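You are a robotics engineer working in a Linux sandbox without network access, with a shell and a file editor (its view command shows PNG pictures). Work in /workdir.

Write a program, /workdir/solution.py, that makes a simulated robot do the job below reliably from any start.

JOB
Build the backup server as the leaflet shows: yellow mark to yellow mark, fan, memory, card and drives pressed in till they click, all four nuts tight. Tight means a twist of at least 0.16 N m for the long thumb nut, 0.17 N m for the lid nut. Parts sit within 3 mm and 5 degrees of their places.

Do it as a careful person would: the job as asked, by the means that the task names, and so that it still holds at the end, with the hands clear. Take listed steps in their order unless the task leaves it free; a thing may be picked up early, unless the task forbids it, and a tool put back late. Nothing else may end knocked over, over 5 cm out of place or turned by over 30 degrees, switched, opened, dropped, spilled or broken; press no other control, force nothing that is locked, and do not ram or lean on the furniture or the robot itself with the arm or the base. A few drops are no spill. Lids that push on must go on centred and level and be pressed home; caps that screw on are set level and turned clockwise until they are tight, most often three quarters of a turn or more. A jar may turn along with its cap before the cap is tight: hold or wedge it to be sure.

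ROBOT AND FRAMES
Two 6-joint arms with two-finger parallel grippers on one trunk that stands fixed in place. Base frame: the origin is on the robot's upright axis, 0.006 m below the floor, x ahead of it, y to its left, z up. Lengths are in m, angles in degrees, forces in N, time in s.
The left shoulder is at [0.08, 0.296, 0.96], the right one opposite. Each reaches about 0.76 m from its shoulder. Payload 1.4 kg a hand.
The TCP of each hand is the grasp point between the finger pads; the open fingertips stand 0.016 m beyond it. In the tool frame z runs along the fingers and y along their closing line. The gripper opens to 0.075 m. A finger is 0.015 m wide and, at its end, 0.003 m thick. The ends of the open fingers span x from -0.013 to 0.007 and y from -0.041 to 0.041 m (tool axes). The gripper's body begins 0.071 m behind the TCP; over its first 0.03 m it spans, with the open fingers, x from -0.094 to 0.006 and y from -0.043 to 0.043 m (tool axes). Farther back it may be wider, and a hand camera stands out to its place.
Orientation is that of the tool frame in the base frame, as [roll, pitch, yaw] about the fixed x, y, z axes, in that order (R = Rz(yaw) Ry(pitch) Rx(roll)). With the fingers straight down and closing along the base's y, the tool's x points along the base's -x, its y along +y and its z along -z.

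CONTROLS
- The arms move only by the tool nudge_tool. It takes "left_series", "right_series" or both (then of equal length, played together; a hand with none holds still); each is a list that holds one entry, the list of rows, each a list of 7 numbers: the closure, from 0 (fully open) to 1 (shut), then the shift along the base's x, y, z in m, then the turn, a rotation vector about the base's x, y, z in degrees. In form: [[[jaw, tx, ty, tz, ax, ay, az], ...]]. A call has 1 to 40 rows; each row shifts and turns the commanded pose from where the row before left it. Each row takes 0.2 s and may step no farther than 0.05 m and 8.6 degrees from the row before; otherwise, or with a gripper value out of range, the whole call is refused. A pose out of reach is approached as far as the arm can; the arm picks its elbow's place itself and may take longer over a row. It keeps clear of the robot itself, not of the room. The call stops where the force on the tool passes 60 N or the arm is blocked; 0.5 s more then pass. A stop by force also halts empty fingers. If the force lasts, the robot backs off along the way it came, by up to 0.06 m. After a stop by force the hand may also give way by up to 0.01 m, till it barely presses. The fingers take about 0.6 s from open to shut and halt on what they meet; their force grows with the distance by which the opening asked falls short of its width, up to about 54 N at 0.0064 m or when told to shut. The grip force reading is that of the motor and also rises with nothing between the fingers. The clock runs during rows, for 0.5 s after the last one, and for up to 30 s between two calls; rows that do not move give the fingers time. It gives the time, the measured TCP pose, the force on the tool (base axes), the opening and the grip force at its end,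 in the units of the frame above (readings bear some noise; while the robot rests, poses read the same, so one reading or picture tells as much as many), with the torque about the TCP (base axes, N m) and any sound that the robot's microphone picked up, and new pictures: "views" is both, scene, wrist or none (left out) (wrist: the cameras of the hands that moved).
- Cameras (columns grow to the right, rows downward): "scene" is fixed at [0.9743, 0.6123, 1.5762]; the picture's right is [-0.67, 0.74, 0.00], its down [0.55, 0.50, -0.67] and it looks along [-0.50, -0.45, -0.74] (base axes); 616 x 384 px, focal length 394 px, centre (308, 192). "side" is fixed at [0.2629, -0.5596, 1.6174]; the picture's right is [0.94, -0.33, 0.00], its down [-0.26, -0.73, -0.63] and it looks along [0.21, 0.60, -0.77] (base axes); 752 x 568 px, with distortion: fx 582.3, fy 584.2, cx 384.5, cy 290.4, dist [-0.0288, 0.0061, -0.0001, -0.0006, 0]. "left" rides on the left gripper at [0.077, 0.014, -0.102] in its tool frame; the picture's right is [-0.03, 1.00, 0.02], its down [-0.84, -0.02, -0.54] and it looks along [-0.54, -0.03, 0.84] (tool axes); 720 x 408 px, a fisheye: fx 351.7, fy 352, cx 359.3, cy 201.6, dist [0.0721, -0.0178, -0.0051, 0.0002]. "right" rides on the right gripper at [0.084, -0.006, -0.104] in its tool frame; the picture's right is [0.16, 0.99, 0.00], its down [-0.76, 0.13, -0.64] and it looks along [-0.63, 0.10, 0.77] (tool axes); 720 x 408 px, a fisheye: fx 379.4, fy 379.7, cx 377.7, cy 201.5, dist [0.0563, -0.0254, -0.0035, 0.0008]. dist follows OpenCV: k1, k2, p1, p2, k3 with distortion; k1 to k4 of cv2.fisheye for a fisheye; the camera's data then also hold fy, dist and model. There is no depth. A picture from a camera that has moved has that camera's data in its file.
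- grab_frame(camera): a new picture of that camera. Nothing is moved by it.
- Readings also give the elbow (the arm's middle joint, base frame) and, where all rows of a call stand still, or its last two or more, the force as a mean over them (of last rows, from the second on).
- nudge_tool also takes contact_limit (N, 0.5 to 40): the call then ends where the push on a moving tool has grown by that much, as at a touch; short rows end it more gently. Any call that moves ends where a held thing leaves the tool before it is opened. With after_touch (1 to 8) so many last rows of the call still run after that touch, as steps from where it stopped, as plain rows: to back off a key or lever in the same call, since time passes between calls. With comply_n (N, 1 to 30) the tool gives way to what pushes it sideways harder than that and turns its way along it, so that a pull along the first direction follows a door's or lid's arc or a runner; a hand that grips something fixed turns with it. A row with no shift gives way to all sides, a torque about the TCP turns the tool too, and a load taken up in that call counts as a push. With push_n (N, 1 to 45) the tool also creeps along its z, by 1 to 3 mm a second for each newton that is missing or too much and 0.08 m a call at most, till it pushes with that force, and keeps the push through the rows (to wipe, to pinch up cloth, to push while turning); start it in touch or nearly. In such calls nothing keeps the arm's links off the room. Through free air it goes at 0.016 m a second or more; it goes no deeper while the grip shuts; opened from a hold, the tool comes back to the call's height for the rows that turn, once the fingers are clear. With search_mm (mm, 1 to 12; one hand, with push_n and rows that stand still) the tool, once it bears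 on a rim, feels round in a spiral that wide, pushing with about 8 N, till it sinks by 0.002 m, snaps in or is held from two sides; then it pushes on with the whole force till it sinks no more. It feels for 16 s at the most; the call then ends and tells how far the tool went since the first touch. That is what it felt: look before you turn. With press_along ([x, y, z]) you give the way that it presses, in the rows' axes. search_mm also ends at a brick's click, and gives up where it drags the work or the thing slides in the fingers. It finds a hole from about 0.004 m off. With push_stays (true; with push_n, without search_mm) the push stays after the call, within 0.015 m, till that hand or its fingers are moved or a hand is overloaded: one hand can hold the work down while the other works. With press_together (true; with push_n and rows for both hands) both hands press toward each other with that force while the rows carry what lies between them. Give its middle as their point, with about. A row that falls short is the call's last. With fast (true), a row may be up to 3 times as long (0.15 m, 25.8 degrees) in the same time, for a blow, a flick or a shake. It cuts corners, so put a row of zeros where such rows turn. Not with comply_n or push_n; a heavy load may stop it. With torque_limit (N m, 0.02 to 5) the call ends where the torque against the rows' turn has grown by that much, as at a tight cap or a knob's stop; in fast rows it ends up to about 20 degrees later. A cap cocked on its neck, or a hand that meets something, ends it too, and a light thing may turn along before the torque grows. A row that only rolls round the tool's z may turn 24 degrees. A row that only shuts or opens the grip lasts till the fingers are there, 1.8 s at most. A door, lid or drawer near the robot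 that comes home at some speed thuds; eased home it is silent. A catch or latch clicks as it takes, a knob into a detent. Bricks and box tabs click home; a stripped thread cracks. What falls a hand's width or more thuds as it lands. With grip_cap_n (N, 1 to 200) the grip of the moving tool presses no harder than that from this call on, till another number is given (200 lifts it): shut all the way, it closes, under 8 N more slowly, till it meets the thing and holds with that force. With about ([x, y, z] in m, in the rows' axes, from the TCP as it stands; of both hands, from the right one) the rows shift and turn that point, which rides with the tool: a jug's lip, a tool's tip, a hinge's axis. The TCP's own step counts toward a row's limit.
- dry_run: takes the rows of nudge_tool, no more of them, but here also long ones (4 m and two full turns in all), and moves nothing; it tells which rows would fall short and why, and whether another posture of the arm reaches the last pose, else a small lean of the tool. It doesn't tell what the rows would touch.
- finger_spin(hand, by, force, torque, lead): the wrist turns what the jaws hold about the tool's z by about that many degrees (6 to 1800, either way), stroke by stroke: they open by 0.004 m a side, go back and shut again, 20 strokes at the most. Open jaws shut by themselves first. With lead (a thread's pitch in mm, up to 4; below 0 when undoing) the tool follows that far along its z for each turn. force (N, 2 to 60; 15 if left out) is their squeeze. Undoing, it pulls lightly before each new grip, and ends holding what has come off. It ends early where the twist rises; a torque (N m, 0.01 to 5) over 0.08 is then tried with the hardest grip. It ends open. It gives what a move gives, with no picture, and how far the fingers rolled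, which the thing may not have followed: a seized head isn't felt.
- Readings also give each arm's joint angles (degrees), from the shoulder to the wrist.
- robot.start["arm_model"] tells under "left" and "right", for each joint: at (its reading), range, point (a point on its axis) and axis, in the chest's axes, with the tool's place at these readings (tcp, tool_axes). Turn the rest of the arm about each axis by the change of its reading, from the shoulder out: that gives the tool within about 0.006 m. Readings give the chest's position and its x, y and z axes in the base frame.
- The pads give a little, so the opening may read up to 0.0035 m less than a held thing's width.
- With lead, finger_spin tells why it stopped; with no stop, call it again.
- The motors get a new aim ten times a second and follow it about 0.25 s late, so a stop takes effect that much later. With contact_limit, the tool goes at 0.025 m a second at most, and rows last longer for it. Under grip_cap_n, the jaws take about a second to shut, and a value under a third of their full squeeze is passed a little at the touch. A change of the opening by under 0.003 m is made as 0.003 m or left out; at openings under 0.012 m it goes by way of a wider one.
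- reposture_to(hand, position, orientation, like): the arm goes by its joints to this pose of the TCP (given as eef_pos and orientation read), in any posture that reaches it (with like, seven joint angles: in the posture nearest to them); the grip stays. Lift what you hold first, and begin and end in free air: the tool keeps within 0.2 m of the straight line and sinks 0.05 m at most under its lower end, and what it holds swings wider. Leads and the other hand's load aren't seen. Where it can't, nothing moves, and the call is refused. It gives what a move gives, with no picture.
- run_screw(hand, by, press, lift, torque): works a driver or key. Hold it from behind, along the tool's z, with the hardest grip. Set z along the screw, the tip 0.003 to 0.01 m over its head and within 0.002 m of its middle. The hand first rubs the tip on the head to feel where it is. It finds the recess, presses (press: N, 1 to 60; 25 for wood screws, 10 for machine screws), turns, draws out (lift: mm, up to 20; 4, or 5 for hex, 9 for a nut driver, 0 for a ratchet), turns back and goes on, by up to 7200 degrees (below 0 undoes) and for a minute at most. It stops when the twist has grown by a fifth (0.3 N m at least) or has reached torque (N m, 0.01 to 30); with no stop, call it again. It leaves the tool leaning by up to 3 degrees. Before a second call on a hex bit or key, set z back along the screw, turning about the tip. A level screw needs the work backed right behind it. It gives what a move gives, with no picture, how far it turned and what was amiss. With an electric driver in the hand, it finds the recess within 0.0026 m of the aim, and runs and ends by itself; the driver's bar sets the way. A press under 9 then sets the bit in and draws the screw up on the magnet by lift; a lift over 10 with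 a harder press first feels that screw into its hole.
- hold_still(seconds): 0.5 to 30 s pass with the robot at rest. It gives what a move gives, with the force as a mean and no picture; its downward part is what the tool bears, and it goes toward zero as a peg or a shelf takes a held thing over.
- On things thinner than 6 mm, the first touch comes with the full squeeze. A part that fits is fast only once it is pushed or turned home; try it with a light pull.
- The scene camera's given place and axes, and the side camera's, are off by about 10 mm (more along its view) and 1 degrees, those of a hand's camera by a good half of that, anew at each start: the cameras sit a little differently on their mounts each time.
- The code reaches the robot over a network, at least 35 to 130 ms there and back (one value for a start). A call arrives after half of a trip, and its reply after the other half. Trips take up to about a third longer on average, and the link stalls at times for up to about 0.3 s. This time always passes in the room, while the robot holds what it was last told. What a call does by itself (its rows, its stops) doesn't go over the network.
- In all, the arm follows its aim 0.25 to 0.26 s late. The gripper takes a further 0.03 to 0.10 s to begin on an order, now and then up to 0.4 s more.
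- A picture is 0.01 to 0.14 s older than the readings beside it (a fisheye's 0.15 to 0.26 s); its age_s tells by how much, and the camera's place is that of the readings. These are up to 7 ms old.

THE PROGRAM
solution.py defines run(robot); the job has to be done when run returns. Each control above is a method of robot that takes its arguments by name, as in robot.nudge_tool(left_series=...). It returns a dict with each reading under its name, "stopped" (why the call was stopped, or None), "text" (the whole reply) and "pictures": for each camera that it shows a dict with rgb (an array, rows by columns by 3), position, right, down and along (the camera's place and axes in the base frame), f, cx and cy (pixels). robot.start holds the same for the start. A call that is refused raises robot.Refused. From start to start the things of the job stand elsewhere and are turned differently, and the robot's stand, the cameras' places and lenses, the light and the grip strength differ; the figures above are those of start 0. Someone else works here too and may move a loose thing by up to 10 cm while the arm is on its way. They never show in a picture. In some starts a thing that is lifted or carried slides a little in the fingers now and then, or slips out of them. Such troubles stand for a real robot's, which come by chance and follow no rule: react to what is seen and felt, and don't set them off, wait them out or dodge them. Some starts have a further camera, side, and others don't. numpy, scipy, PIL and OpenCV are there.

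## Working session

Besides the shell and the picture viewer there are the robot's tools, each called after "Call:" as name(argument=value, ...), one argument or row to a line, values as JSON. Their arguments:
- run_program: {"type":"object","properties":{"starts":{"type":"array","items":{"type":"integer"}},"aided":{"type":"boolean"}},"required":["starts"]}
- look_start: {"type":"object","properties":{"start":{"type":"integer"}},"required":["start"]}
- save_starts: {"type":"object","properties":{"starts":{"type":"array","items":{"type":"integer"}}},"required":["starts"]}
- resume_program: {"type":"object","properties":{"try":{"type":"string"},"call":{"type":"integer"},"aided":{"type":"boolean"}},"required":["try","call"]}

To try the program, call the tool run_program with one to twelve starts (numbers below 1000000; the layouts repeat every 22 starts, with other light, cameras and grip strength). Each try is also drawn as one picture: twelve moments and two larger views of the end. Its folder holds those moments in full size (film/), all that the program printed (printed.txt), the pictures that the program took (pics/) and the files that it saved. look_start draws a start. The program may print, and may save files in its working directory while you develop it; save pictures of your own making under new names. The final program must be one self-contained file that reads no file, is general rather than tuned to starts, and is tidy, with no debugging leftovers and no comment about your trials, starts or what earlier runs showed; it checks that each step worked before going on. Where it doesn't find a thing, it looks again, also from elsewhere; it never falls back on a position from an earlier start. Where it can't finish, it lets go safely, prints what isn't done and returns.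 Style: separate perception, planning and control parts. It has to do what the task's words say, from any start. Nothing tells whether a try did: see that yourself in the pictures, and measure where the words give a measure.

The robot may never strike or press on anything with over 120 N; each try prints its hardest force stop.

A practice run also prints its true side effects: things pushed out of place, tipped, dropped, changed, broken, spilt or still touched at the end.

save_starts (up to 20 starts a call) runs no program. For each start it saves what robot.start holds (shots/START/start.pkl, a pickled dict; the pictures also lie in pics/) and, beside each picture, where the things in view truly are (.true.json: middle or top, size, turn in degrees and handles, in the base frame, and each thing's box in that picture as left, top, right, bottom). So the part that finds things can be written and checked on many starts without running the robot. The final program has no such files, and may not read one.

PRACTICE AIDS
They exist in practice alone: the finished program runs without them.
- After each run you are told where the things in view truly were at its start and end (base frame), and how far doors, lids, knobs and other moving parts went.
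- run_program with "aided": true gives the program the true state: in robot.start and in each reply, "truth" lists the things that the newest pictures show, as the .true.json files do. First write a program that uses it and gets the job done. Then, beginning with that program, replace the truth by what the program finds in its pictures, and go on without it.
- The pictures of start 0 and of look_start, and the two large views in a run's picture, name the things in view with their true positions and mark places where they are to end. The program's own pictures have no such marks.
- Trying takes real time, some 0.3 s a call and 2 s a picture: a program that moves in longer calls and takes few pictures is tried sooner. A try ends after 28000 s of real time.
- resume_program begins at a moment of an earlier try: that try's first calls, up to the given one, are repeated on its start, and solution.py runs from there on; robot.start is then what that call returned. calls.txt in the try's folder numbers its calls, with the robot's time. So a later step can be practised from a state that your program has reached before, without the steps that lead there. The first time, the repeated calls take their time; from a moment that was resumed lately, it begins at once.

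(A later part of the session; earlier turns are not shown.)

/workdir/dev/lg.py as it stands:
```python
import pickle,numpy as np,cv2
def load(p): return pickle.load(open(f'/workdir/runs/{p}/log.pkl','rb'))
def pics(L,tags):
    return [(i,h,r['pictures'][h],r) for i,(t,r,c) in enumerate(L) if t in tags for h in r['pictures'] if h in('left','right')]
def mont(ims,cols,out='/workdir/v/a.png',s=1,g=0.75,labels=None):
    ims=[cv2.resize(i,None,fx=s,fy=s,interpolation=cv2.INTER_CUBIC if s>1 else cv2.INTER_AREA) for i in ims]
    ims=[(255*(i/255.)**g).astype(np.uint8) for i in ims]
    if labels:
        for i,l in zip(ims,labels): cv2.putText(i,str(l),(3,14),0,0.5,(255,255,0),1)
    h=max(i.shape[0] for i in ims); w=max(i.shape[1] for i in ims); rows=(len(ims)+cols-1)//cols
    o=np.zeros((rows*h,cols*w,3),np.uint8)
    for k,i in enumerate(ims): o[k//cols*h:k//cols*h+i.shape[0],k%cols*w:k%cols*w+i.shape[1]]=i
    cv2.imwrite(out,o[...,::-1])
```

```bash
cd /workdir
mkdir -p src; cat > src/a_geometry.py <<'E'
"""Builds the backup server with two arms, guided by the hand cameras."""

import itertools
from collections import namedtuple

import cv2
import numpy as np
from scipy.spatial import ConvexHull

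# =============================================================================
# Geometry: poses are 4 x 4 matrices, lengths are in m, angles in degrees
# =============================================================================

MM = 0.001
X, Y, Z = np.eye(3)


def shift(x=0.0, y=0.0, z=0.0):
    pose = np.eye(4)
    pose[:3, 3] = x, y, z
    return pose


def turn(axis, degrees):
    pose = np.eye(4)
    pose[:3, :3] = cv2.Rodrigues(np.radians(degrees) * np.asarray(axis, float))[0]
    return pose


def inverse(pose):
    result = np.eye(4)
    result[:3, :3] = pose[:3, :3].T
    result[:3, 3] = -pose[:3, 3] @ pose[:3, :3]
    return result


def carry(pose, points):
    """The points, given in the pose's own axes, in the outer ones."""
    return np.asarray(points) @ pose[:3, :3].T + pose[:3, 3]


def stepped(pose, step):
    """The pose shifted and turned about its own origin by a 6-vector (m, rad; outer axes)."""
    result = pose.copy()
    result[:3, :3] = cv2.Rodrigues(np.array(step[3:6], float))[0] @ pose[:3, :3]
    result[:3, 3] += step[:3]
    return result


def step_between(start, end):
    """The 6-vector that `stepped` needs to get from one pose to the other."""
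    m = end[:3, :3] @ start[:3, :3].T
    spin = 0.5 * np.array([m[2, 1] - m[1, 2], m[0, 2] - m[2, 0], m[1, 0] - m[0, 1]])
    if np.trace(m) < 2.99999:
        spin = cv2.Rodrigues(m)[0][:, 0]
    return np.concatenate([end[:3, 3] - start[:3, 3], spin])


def turned_about(pose, point, axis, degrees):
    return shift(*point) @ turn(axis, degrees) @ shift(*-np.asarray(point)) @ pose


def norm(vectors):
    return np.sqrt(np.square(vectors).sum(-1))


def unit(vectors):
    return vectors / (norm(vectors)[..., None] + 1e-12)


def heading(vector):
    return np.degrees(np.arctan2(vector[1], vector[0]))


def angle_between(a, b):
    return np.degrees(np.arccos(np.clip(unit(a) @ unit(b), -1, 1)))


def wrapped(degrees):
    return (degrees + 180.0) % 360.0 - 180.0


class Solid:
    """A convex body of one colour, given by its corners in mm. A plain one shows no edges."""

    def __init__(self, corners, colour, plain=False):
        self.corners = np.array(corners, float) * MM
        self.colour = colour
        self.plain = plain
        hull = ConvexHull(self.corners)
        self.planes = hull.equations[np.unique(hull.equations.round(7), axis=0, return_index=True)[1]]
        self.edges = []
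        for face, others in enumerate(hull.neighbors):
            for opposite, other in enumerate(others):
                normals = hull.equations[[face, other], :3]
                if face < other and normals[0] @ normals[1] < 0.99999:
                    ends = np.sort(np.delete(hull.simplices[face], opposite))
                    self.edges.append((ends, normals))


def box(xs, ys, zs, colour, plain=False):
    """A box between the given bounds; a single number stands for that far to both sides."""
    bounds = [(-b, b) if np.isscalar(b) else b for b in (xs, ys, zs)]
    return Solid(list(itertools.product(*bounds)), colour, plain)


def prism(outline, zs, colour, plain=False):
    return Solid([(x, y, z) for z in zs for x, y in outline], colour, plain)


def cylinder(x, y, radius, zs, colour, plain=False):
    angles = np.linspace(0, 2 * np.pi, 20 if radius > 5 else 12, endpoint=False)
    return prism(list(zip(x + radius * np.cos(angles), y + radius * np.sin(angles))), zs, colour, plain)


class Model:
    """A rigid set of solids, with points strung along its edges."""

    def __init__(self, solids, spacing=2.0):
        self.solids = solids
        self.low = np.array([s.corners.min(0) for s in solids], np.float32)
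        self.high = np.array([s.corners.max(0) for s in solids], np.float32)
        self.middle = (self.low.min(0) + self.high.max(0)) / 2
        self.radius = max(norm(s.corners - self.middle).max() for s in solids)
        self.colours = np.array([s.colour for s in solids])
        most = max(len(s.planes) for s in solids)
        self.planes = np.array([np.resize(s.planes, (most, 4)) for s in solids], np.float32)
        rows = []
        for index, solid in enumerate(solids):
            for ends, normals in [] if solid.plain else solid.edges:
                a, b = solid.corners[ends]
                count = int(norm(b - a) / (spacing * MM) + 0.8)
                rows += [(a + (b - a) * (k + 0.5) / count, unit(b - a), normals, index) for k in range(count)]
        self.points, self.tangents, self.normals, self.owners = map(np.array, zip(*rows))

    def cast(self, origin, rays):
        """How far each ray runs to the first solid it meets (inf: none), and which that is."""
        depth, which = np.full(len(rays), np.inf), np.zeros(len(rays), int)
        to_middle = self.middle - origin
        near = np.flatnonzero(to_middle @ to_middle - np.maximum(rays @ to_middle, 0) ** 2 < self.radius ** 2)
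        origin, rays = origin.astype(np.float32), rays[near].astype(np.float32)
        slowness = 1 / (rays + np.float32(1e-12))
        enter, leave = np.float32(0), np.float32(np.inf)
        for axis in range(3):
            a = slowness[:, axis, None] * (self.low[:, axis] - origin[axis])
            b = slowness[:, axis, None] * (self.high[:, axis] - origin[axis])
            enter, leave = np.maximum(enter, np.minimum(a, b)), np.minimum(leave, np.maximum(a, b))
        ray, solid = np.nonzero(enter <= leave)
        closing = np.einsum('npk,nk->np', self.planes[solid, :, :3], rays[ray]) + np.float32(1e-12)
        reach = -(self.planes[:, :, :3] @ origin + self.planes[:, :, 3])[solid] / closing
        enter = np.where(closing < 0, reach, 0).max(1)
        hits = np.flatnonzero(enter <= np.where(closing > 0, reach, np.inf).min(1))
        hits = hits[np.argsort(-enter[hits])]
        depth[near[ray[hits]]], which[near[ray[hits]]] = enter[hits], solid[hits]
        return depth, which

E
cat > /tmp/t.py <<'E'
import sys; sys.path.insert(0,'/workdir/dev')
from lg import *
L=load('004_start34'); P=pics(L,['frame','framec'])
print([p[0] for p in P])
sel=[p for p in P if p[0] in(6,10,22,23,26,5)]
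mont([p[2]['rgb'][:,60:660] for p in sel],2,s=1.6,g=0.6,labels=[p[0] for p in sel])
E
rm v/a.png; python3 /tmp/t.py
```

```text
[2, 3, 4, 5, 6, 7, 8, 9, 10, 11, 12, 13, 14, 15, 16, 17, 18, 19, 21, 22, 23, 24, 25, 26]
```

View /workdir/v/a.png

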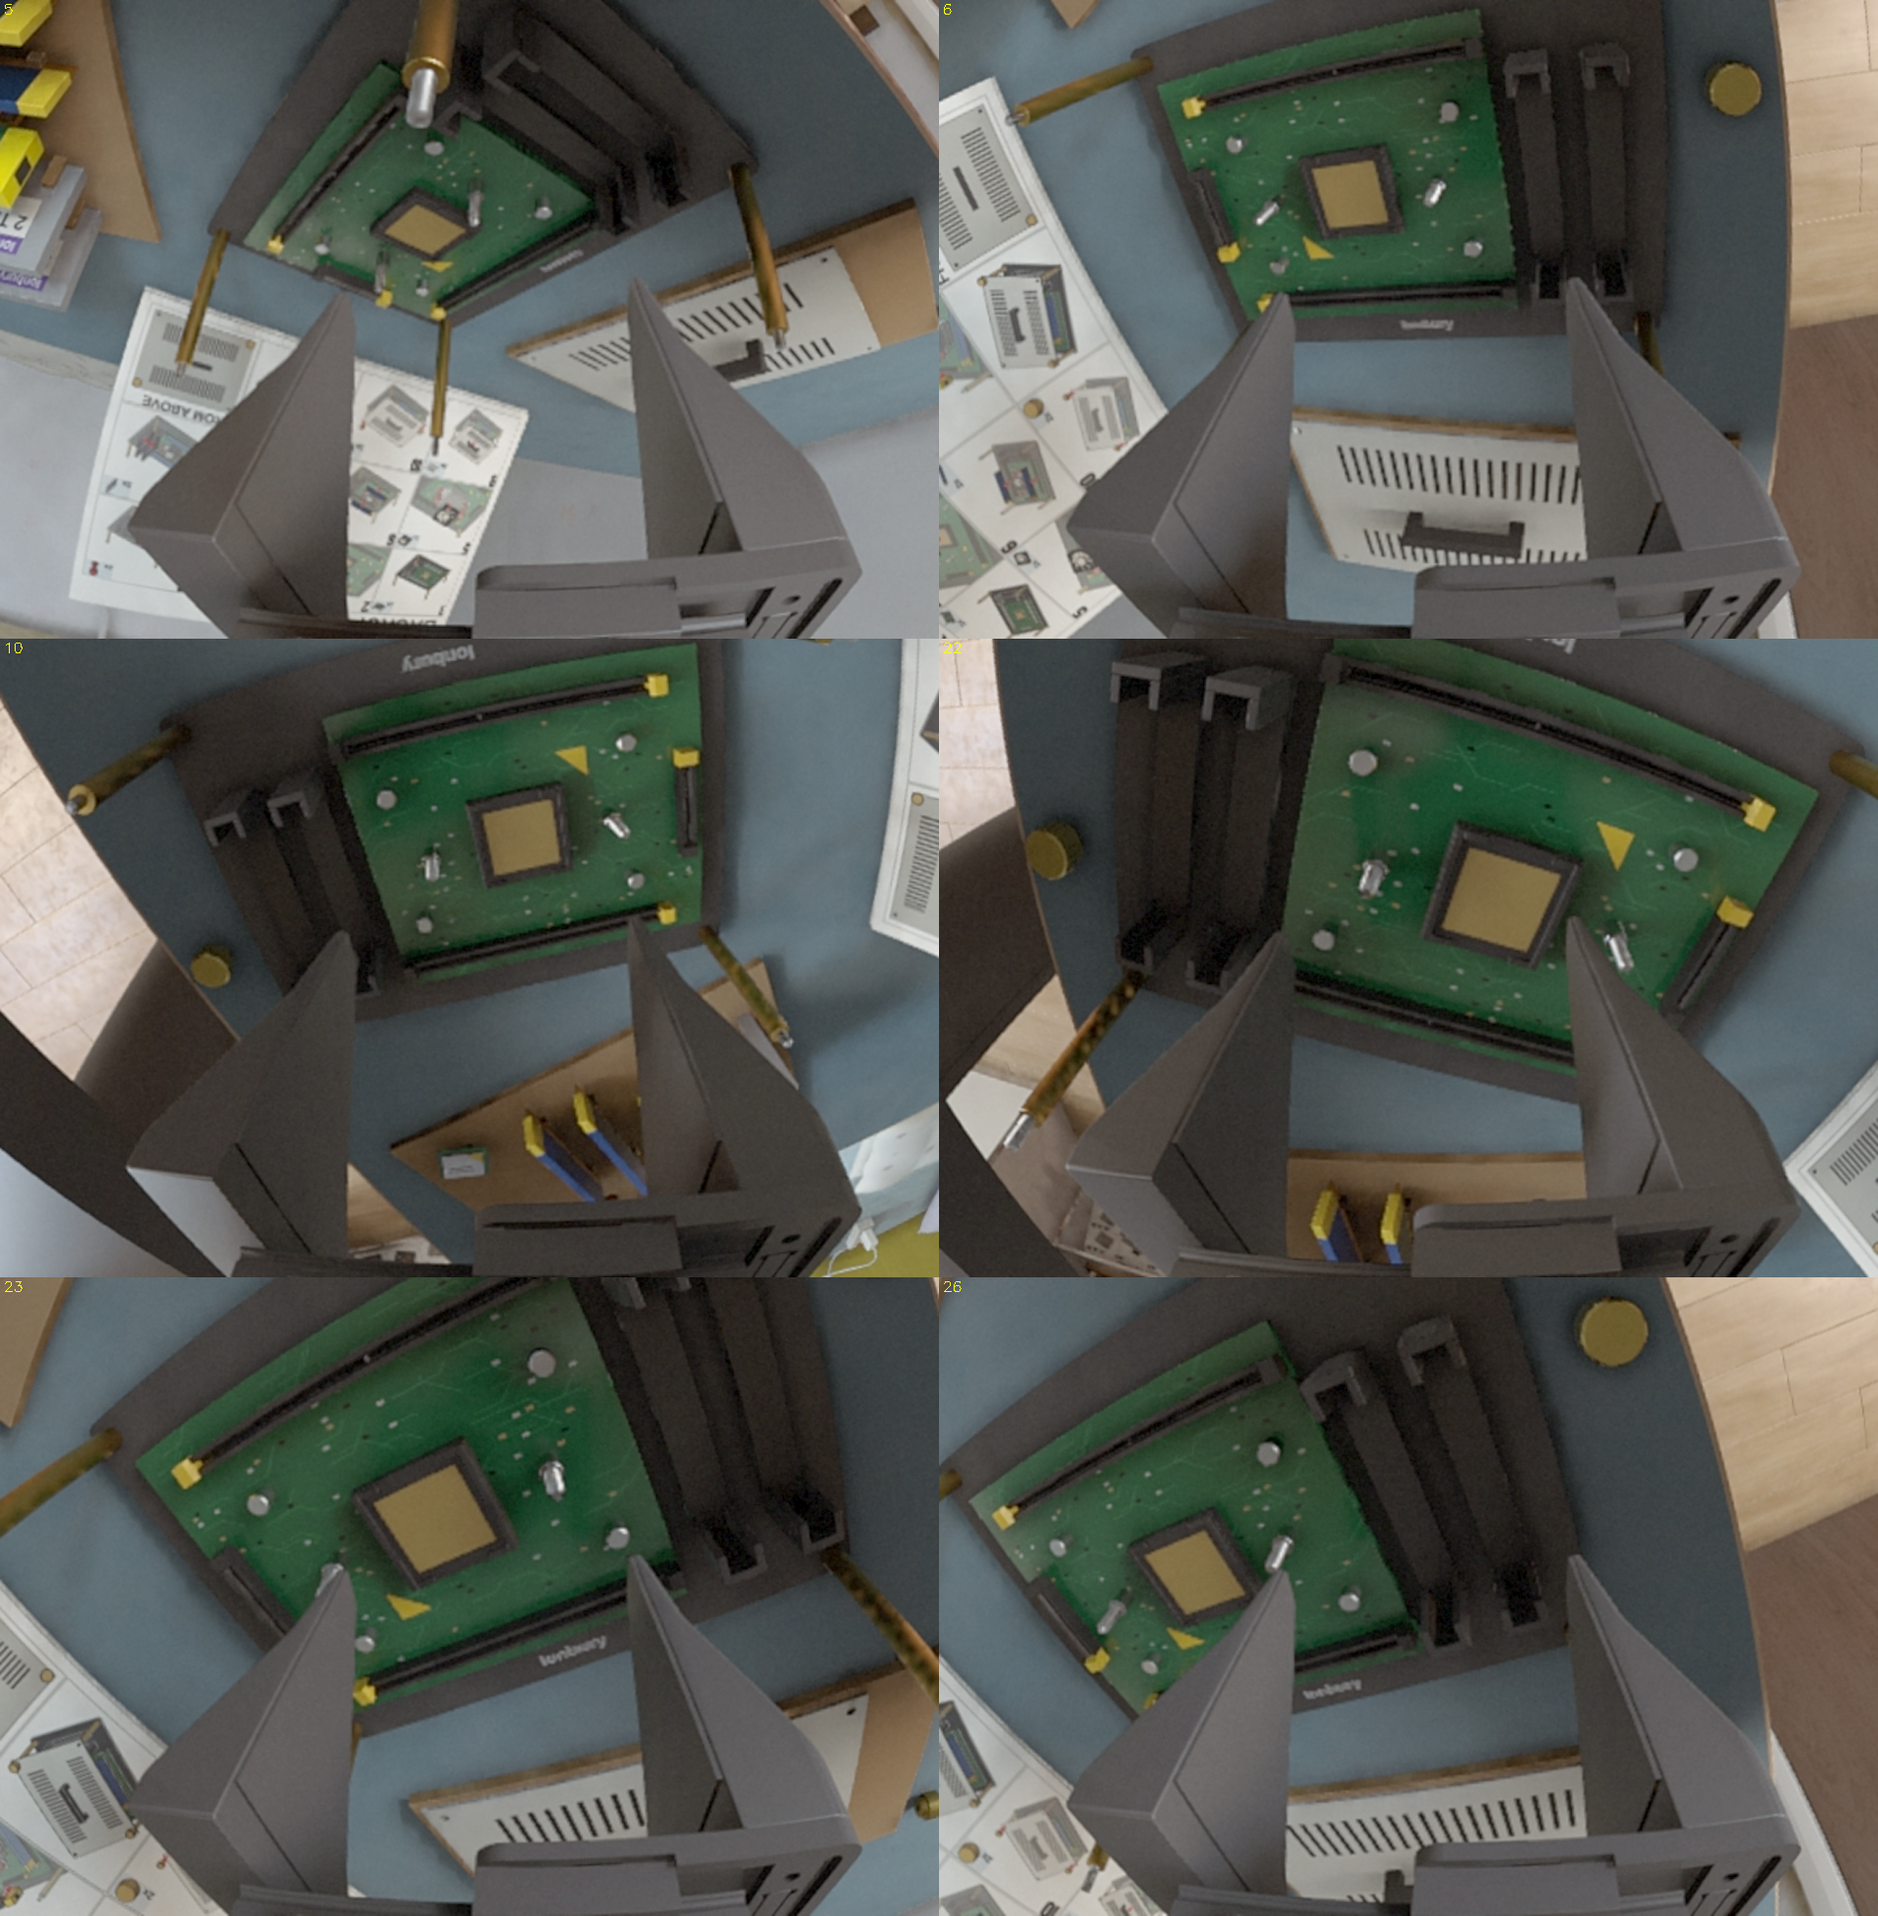

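```bash
cd /workdir; cat > src/c_view.py <<'E'

# =============================================================================
# Perception: pictures, and models fitted to their edges
# =============================================================================

class View:
    """One picture of a hand camera, with its fisheye lens."""

    def __init__(self, picture):
        self.rgb = picture['rgb']
        self.size = np.array(self.rgb.shape[1::-1])
        self.focal = np.array([picture['f'], picture.get('fy', picture['f'])])
        self.centre = np.array([picture['cx'], picture['cy']]) - 0.5
        self.angles = np.linspace(0, 1.45, 600)
        terms = sum(k * self.angles ** (2 * n + 2) for n, k in enumerate(picture['dist'][:4]))
        self.radii = np.maximum.accumulate(self.angles * (1 + terms))

    def project(self, points):
        """Pixels of points in the camera's axes."""
        off = norm(points[..., :2]) + 1e-12
        radius = np.interp(np.arctan2(off, points[..., 2]), self.angles, self.radii)
        return self.centre + self.focal * points[..., :2] * (radius / off)[..., None]

    def rays(self, pixels):
        """Unit rays of pixels in the camera's axes."""
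        flat = (pixels - self.centre) / self.focal
        radius = norm(flat) + 1e-12
        angle = np.interp(radius, self.radii, self.angles)
        return np.concatenate([flat * (np.sin(angle) / radius)[..., None], np.cos(angle)[..., None]], -1)

    def inside(self, pixels, margin=2):
        return ((pixels > margin) & (pixels < self.size - 1 - margin)).all(-1) & (norm(pixels - self.centre) < 350)


def sample(image, pixels):
    """The image's values at pixels (rows by columns by 2), interpolated."""
    return cv2.remap(image, pixels.astype(np.float32), None, cv2.INTER_LINEAR, borderMode=cv2.BORDER_REPLICATE)

E
cat > dev/boot.py <<'E'
import sys; sys.path.insert(0,'/workdir/dev')
from lg import *
for f in('a_geometry','c_view'): exec(open(f'/workdir/src/{f}.py').read())
from scipy.optimize import least_squares
np.set_printoptions(precision=1,suppress=True,linewidth=200)
L=load('004_start34')
C={10:((0,648),dict(bpm=(328,729),bmp=(709,936),bpp=(420,996),Ppm=(161,738),Pmp=(729,946),gpm=(486,822),gmm=(563,808),gmp=(570,876),gpp=(499,889),t1=(562,763),t2=(594,756),t3=(596,785),cpm=(392,810),cpp=(431,937),cmm=(635,753),cmp=(644,892),ym=(667,695),yp=(677,928),yc=(697,769),sp=(438,887),sm=(631,843))),
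6:((952,0),dict(bmp=(1173,85),bpp=(1498,9),bpm=(1542,313),Pmp=(1148,55),gmp=(1332,171),gpp=(1396,161),gpm=(1410,223),gmm=(1350,231),t1=(1351,261),t2=(1330,263),t3=(1321,240),cpm=(1494,252),cpp=(1470,113),cmm=(1296,270),cmp=(1251,146),yp=(1208,107),yc=(1243,257),sm=(1278,221))),
22:((952,648),dict(Pmm=(1892,764),gpm=(1490,851),gmm=(1586,882),gmp=(1551,965),gpp=(1460,939),t1=(1618,832),t2=(1657,846),t3=(1640,881),cpm=(1381,773),cpp=(1341,952),cmm=(1709,871),ym=(1786,825),yc=(1762,928),sp=(1385,900),sm=(1645,980))),
23:((0,1295),dict(bmp=(138,1481),bpm=(694,1617),Pmp=(91,1451),gmp=(379,1525),gpp=(461,1477),gpm=(505,1553),gmm=(428,1596),t1=(437,1630),t2=(411,1642),t3=(392,1616),cpm=(626,1559),cpp=(549,1381),cmm=(370,1667),cmp=(261,1525),yp=(187,1494),ym=(368,1720),sp=(566,1510)))}
F=shift(.427,.16,.7365)@turn(Z,169)
def campose(p):
    T=np.eye(4); M=np.array([p['right'],p['down'],p['along']]).T; u,_,vt=np.linalg.svd(M); T[:3,:3]=u@vt; T[:3,3]=p['position']; return T
V={i:View(L[i][1]['pictures']['left']) for i in C}; T0={i:inverse(F)@campose(L[i][1]['pictures']['left']) for i in C}
names=sorted({k for i in C for k in C[i][1] if k[0]!='P'}); fixed={'Ppm':(.13,-.098,.004),'Pmp':(-.13,.098,.004),'Pmm':(-.13,-.098,.004)}
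px=lambda i,k:(np.array(C[i][1][k])-C[i][0])/1.5867+[59.7,-.3]
def res(x):
    P=dict(zip(names,x[24:].reshape(-1,3))); P.update(fixed)
    return np.concatenate([V[i].project(carry(inverse(stepped(T0[i],x[6*j:6*j+6])),P[k]))-px(i,k) for j,i in enumerate(C) for k in C[i][1]])
r=least_squares(res,np.zeros(24+3*len(names)),loss='soft_l1',x_scale=0.01)
print(np.abs(r.fun).mean())
for n,p in zip(names,r.x[24:].reshape(-1,3)): print(n,p*1000,end='; ')
T={i:stepped(T0[i],r.x[6*j:6*j+6]) for j,i in enumerate(C)}
for j,i in enumerate(C): print(i,r.x[6*j:6*j+3]*1000,np.degrees(r.x[6*j+3:6*j+6]))
def rect(v,Tc,xs,ys,z,k=3.4,grid=10):
    gx,gy=np.meshgrid(np.arange(xs[0],xs[1],1/k),np.arange(ys[1],ys[0],-1/k))
    im=sample(v.rgb,v.project(carry(inverse(Tc),np.stack([gx,gy,gx*0+z],-1)*MM)))
    for x in range(-200,201,grid):
        for y in range(-200,201,grid): cv2.circle(im,(round((x-xs[0])*k),round((ys[1]-y)*k)),2 if x%(5*grid)==0 and y%(5*grid)==0 else 0,(255,0,255),-1)
    return im
mont([rect(V[i],T[i],(-140,140),(-105,105),z) for i,z in((10,15),(22,15),(6,40),(22,40))],2,g=0.6)
E
rm v/a.png; python3 dev/boot.py
```

```text
0.41806334635578823
bmp [-107.5   75.8   15.8]; bpm [ 60.4 -77.4   1.3]; bpp [60.  74.7 -3.3]; cmm [-67.9 -37.4  17.5]; cmp [-68.6  35.5  17.9]; cpm [ 43.4 -36.1   9.7]; cpp [43.5 32.8  8.9]; gmm [-30.1 -18.9  13. ]; gmp [-29.9  14.9  14.8]; gpm [  3.  -18.2   6.7]; gpp [ 3.7 15.9  9.8]; sm [-55.4  -0.6  34. ]; sp [33.2 -2.3 26.8]; t1 [-36.  -37.5   8.6]; t2 [-50.  -37.7   9.7]; t3 [-50.3 -23.6   9.2]; yc [-97.8 -25.   20.7]; ym [-84.9 -61.9  20.2]; yp [-84.7  60.2  21.8]; 10 [ 32.2 -10.2  -2.8] [0.8 3.8 3.8]
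6 [21.5 -7.5 -3.4] [1.4 2.5 3.5]
22 [ 23.3 -10.3  -3.6] [0.6 3.9 4. ]
23 [14.8 -5.3  1. ] [0.9 2.2 3.5]
```

View /workdir/v/a.png

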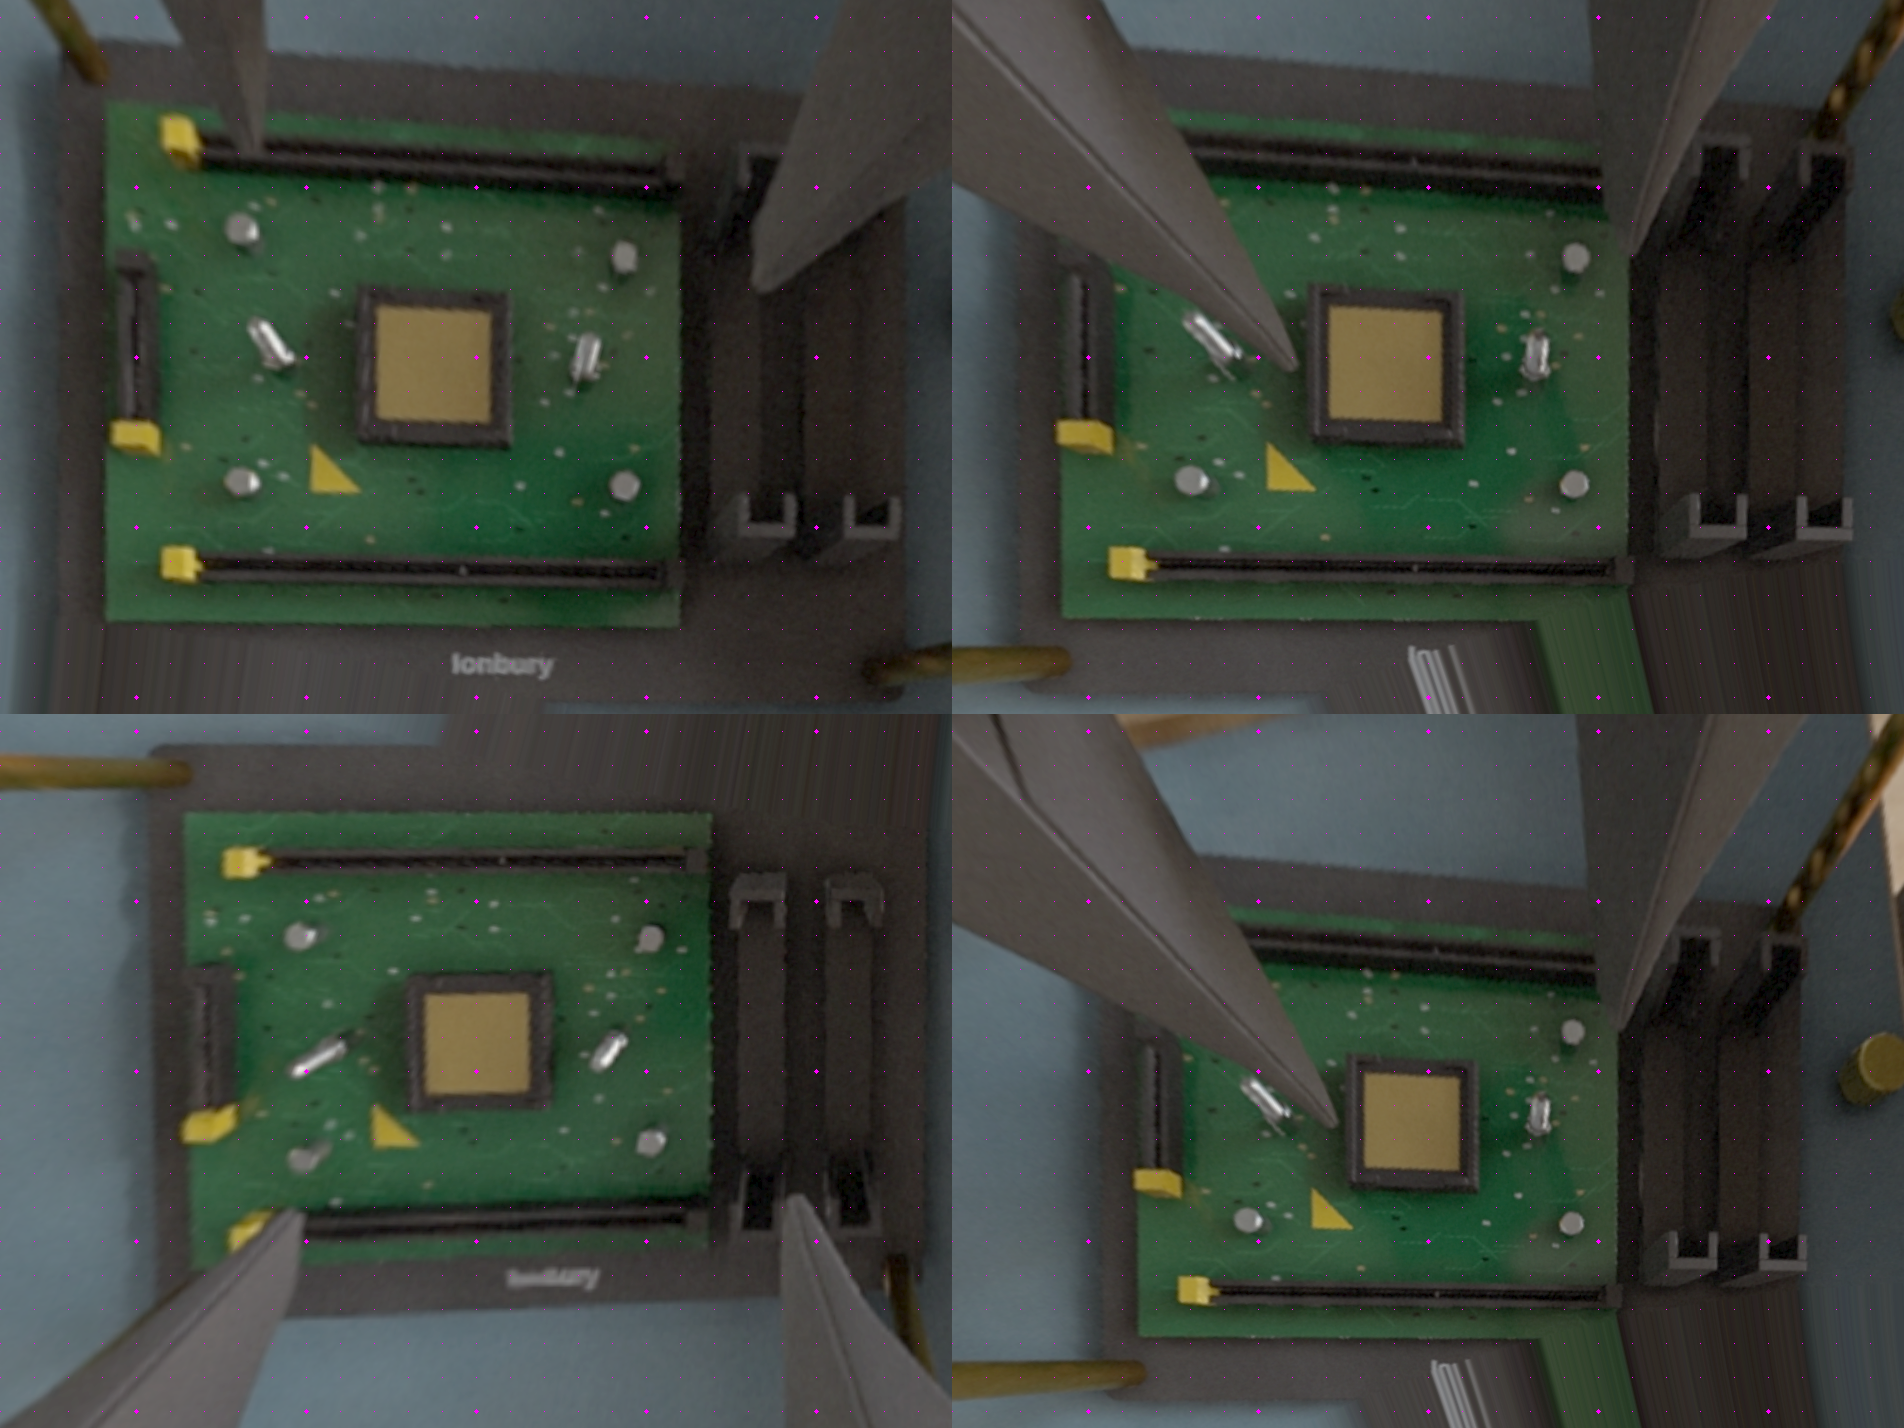

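```bash
cd /workdir; cat > dev/env.py <<'E'
import sys,glob; sys.path.insert(0,'/workdir/dev')
from lg import *
for _f in sorted(glob.glob('/workdir/src/*.py')): exec(compile(open(_f).read(),_f,'exec'))
from scipy.optimize import least_squares
from scipy.spatial.transform import Rotation as Rot
np.set_printoptions(precision=2,suppress=True,linewidth=200)
def campose(p):
    T=np.eye(4); M=np.array([p['right'],p['down'],p['along']]).T; u,_,vt=np.linalg.svd(M); T[:3,:3]=u@vt; T[:3,3]=p['position']; return T
def toolpose(r,h):
    T=shift(*r[h+'_eef_pos']); T[:3,:3]=Rot.from_euler('xyz',r[h+'_orientation'],degrees=True).as_matrix(); return T
def rect(v,Tc,xs,ys,z,k=3.4,grid=10):
    gx,gy=np.meshgrid(np.arange(xs[0],xs[1],1/k),np.arange(ys[1],ys[0],-1/k))
    im=sample(v.rgb,v.project(carry(inverse(Tc),np.stack([gx,gy,gx*0+z],-1)*MM)))
    for x in range(-200,201,grid):
        for y in range(-200,201,grid): cv2.circle(im,(round((x-xs[0])*k),round((ys[1]-y)*k)),2 if x%(5*grid)==0 and y%(5*grid)==0 else 1,(255,0,255),-1)
    return im
def sb(a,b):
    s=step_between(a,b); return np.r_[s[:3]*1000,np.degrees(s[3:])]
E
cat > /tmp/t.py <<'E'
import sys; sys.path.insert(0,'/workdir/dev')
from env import *
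ims=[];lb=[]
for s,h in((34,'left'),(56,'right')):
    L=load(f'004_start{s}'); P=[p for p in pics(L,['jaw']) if p[1]==h]
    for p in (P[3],P[2]):
        ims.append(p[2]['rgb'][108:,90:690]); lb.append(f"{s} {p[0]} {p[3][h+'_grip_width']}")
mont(ims,2,s=1.5,g=0.6,labels=lb)
E
rm v/a.png; python3 /tmp/t.py
```

```text
(no output)
```

View /workdir/v/a.png

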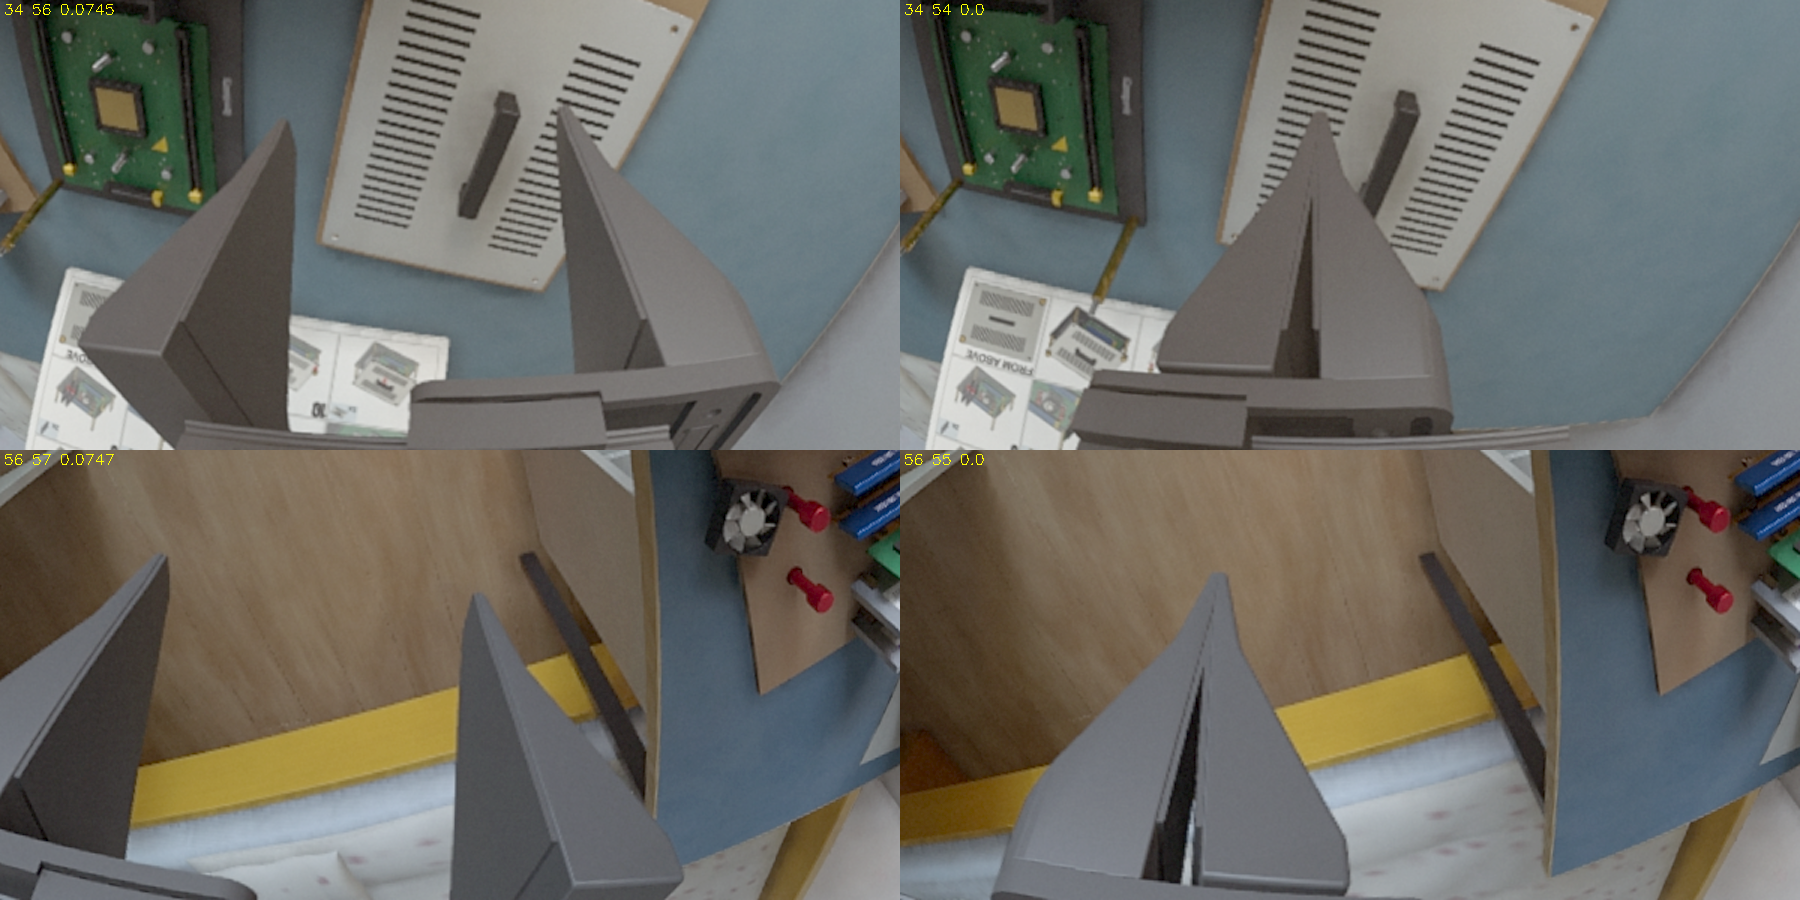

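```bash
cd /workdir; cat > /tmp/t.py <<'E'
import sys; sys.path.insert(0,'/workdir/dev')
from env import *
D={(34,'left'):[(-1,'tip',286,122,416,113),(-1,'padbase',181,322,383,328),(-1,'basein',160,355,372,374),(-1,'baseout',82,345,259,367),(-1,'bend',95,308,268,325),(-1,'conc',245,170,393,168),(1,'tip',562,105,423,112),(1,'padbase',645,319,414,328),(1,'baseout',762,353,541,375),(1,'rackend',415,385,192,372),(1,'rackout',780,385,553,412)],
(56,'right'):[(1,'tip',478,144,323,124),(-1,'tip',163,105,315,123),(1,'padbase',554,391,299,378),(1,'basein',573,434,305,433),(1,'baseout',683,426,449,436),(1,'bend',668,385,443,385),(1,'conc',521,222,339,198),(-1,'padbase',19,327,258,373)]}
for (s,h),pts in D.items():
    L=load(f'004_start{s}'); r=L[0][1]; v=View(r['pictures'][h]); M=inverse(toolpose(r,h))@campose(r['pictures'][h])
    ray=lambda u,w:M[:3,:3]@v.rays(np.array([u/1.5+90-.2,w/1.5+108-.2]))
    for sg,n,a,b,c,d in pts:
        o1=M[:3,3]-sg*Y*.0375; o2=M[:3,3]; t=np.linalg.lstsq(np.c_[ray(a,b),-ray(c,d)],o2-o1,rcond=None)[0]
        print(h,sg,n,(o1+t[0]*ray(a,b))*1000)
    for sg,a,b in ([(-1,296,152),(-1,288,400),(1,558,135),(1,577,370)] if s==34 else [(-1,169,140),(-1,128,405),(1,462,178),(1,450,440)]):
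        d=ray(a,b); print('   pad edge',(M[:3,3]+d*(sg*.0385-M[1,3])/d[1])*1000)
E
python3 /tmp/t.py
```

```text
left -1 tip [ 3.8  -6.14 22.54]
left -1 padbase [  6.74  -7.52 -49.12]
left -1 basein [  7.46  -8.34 -56.99]
left -1 baseout [  5.55 -27.89 -55.95]
left -1 bend [  7.58 -27.63 -48.35]
left -1 conc [  5.38 -10.21  -1.75]
left 1 tip [ 5.93 -4.02 20.96]
left 1 padbase [  8.29  -2.18 -49.97]
left 1 baseout [  5.07  17.67 -57.15]
left 1 rackend [  6.28 -39.18 -59.01]
left 1 rackout [  4.48  18.94 -63.23]
   pad edge [  0.89 -38.5   11.54]
   pad edge [-38.35 -38.5  -39.75]
   pad edge [-21.38  38.5   46.64]
   pad edge [-63.23  38.5  -16.81]
right 1 tip [ 7.29 -5.14 14.64]
right -1 tip [ 6.53 -7.11 16.39]
right 1 padbase [  8.31  -3.23 -54.29]
right 1 basein [  8.04  -1.73 -61.63]
right 1 baseout [  8.37  17.4  -61.68]
right 1 bend [  8.98  17.02 -54.15]
right 1 conc [  6.59   0.22 -12.65]
right -1 padbase [  7.45  -9.08 -53.29]
   pad edge [  6.35 -38.5    2.24]
   pad edge [-29.31 -38.5  -42.59]
   pad edge [-22.26  38.5   41.78]
   pad edge [-66.56  38.5  -22.77]
```

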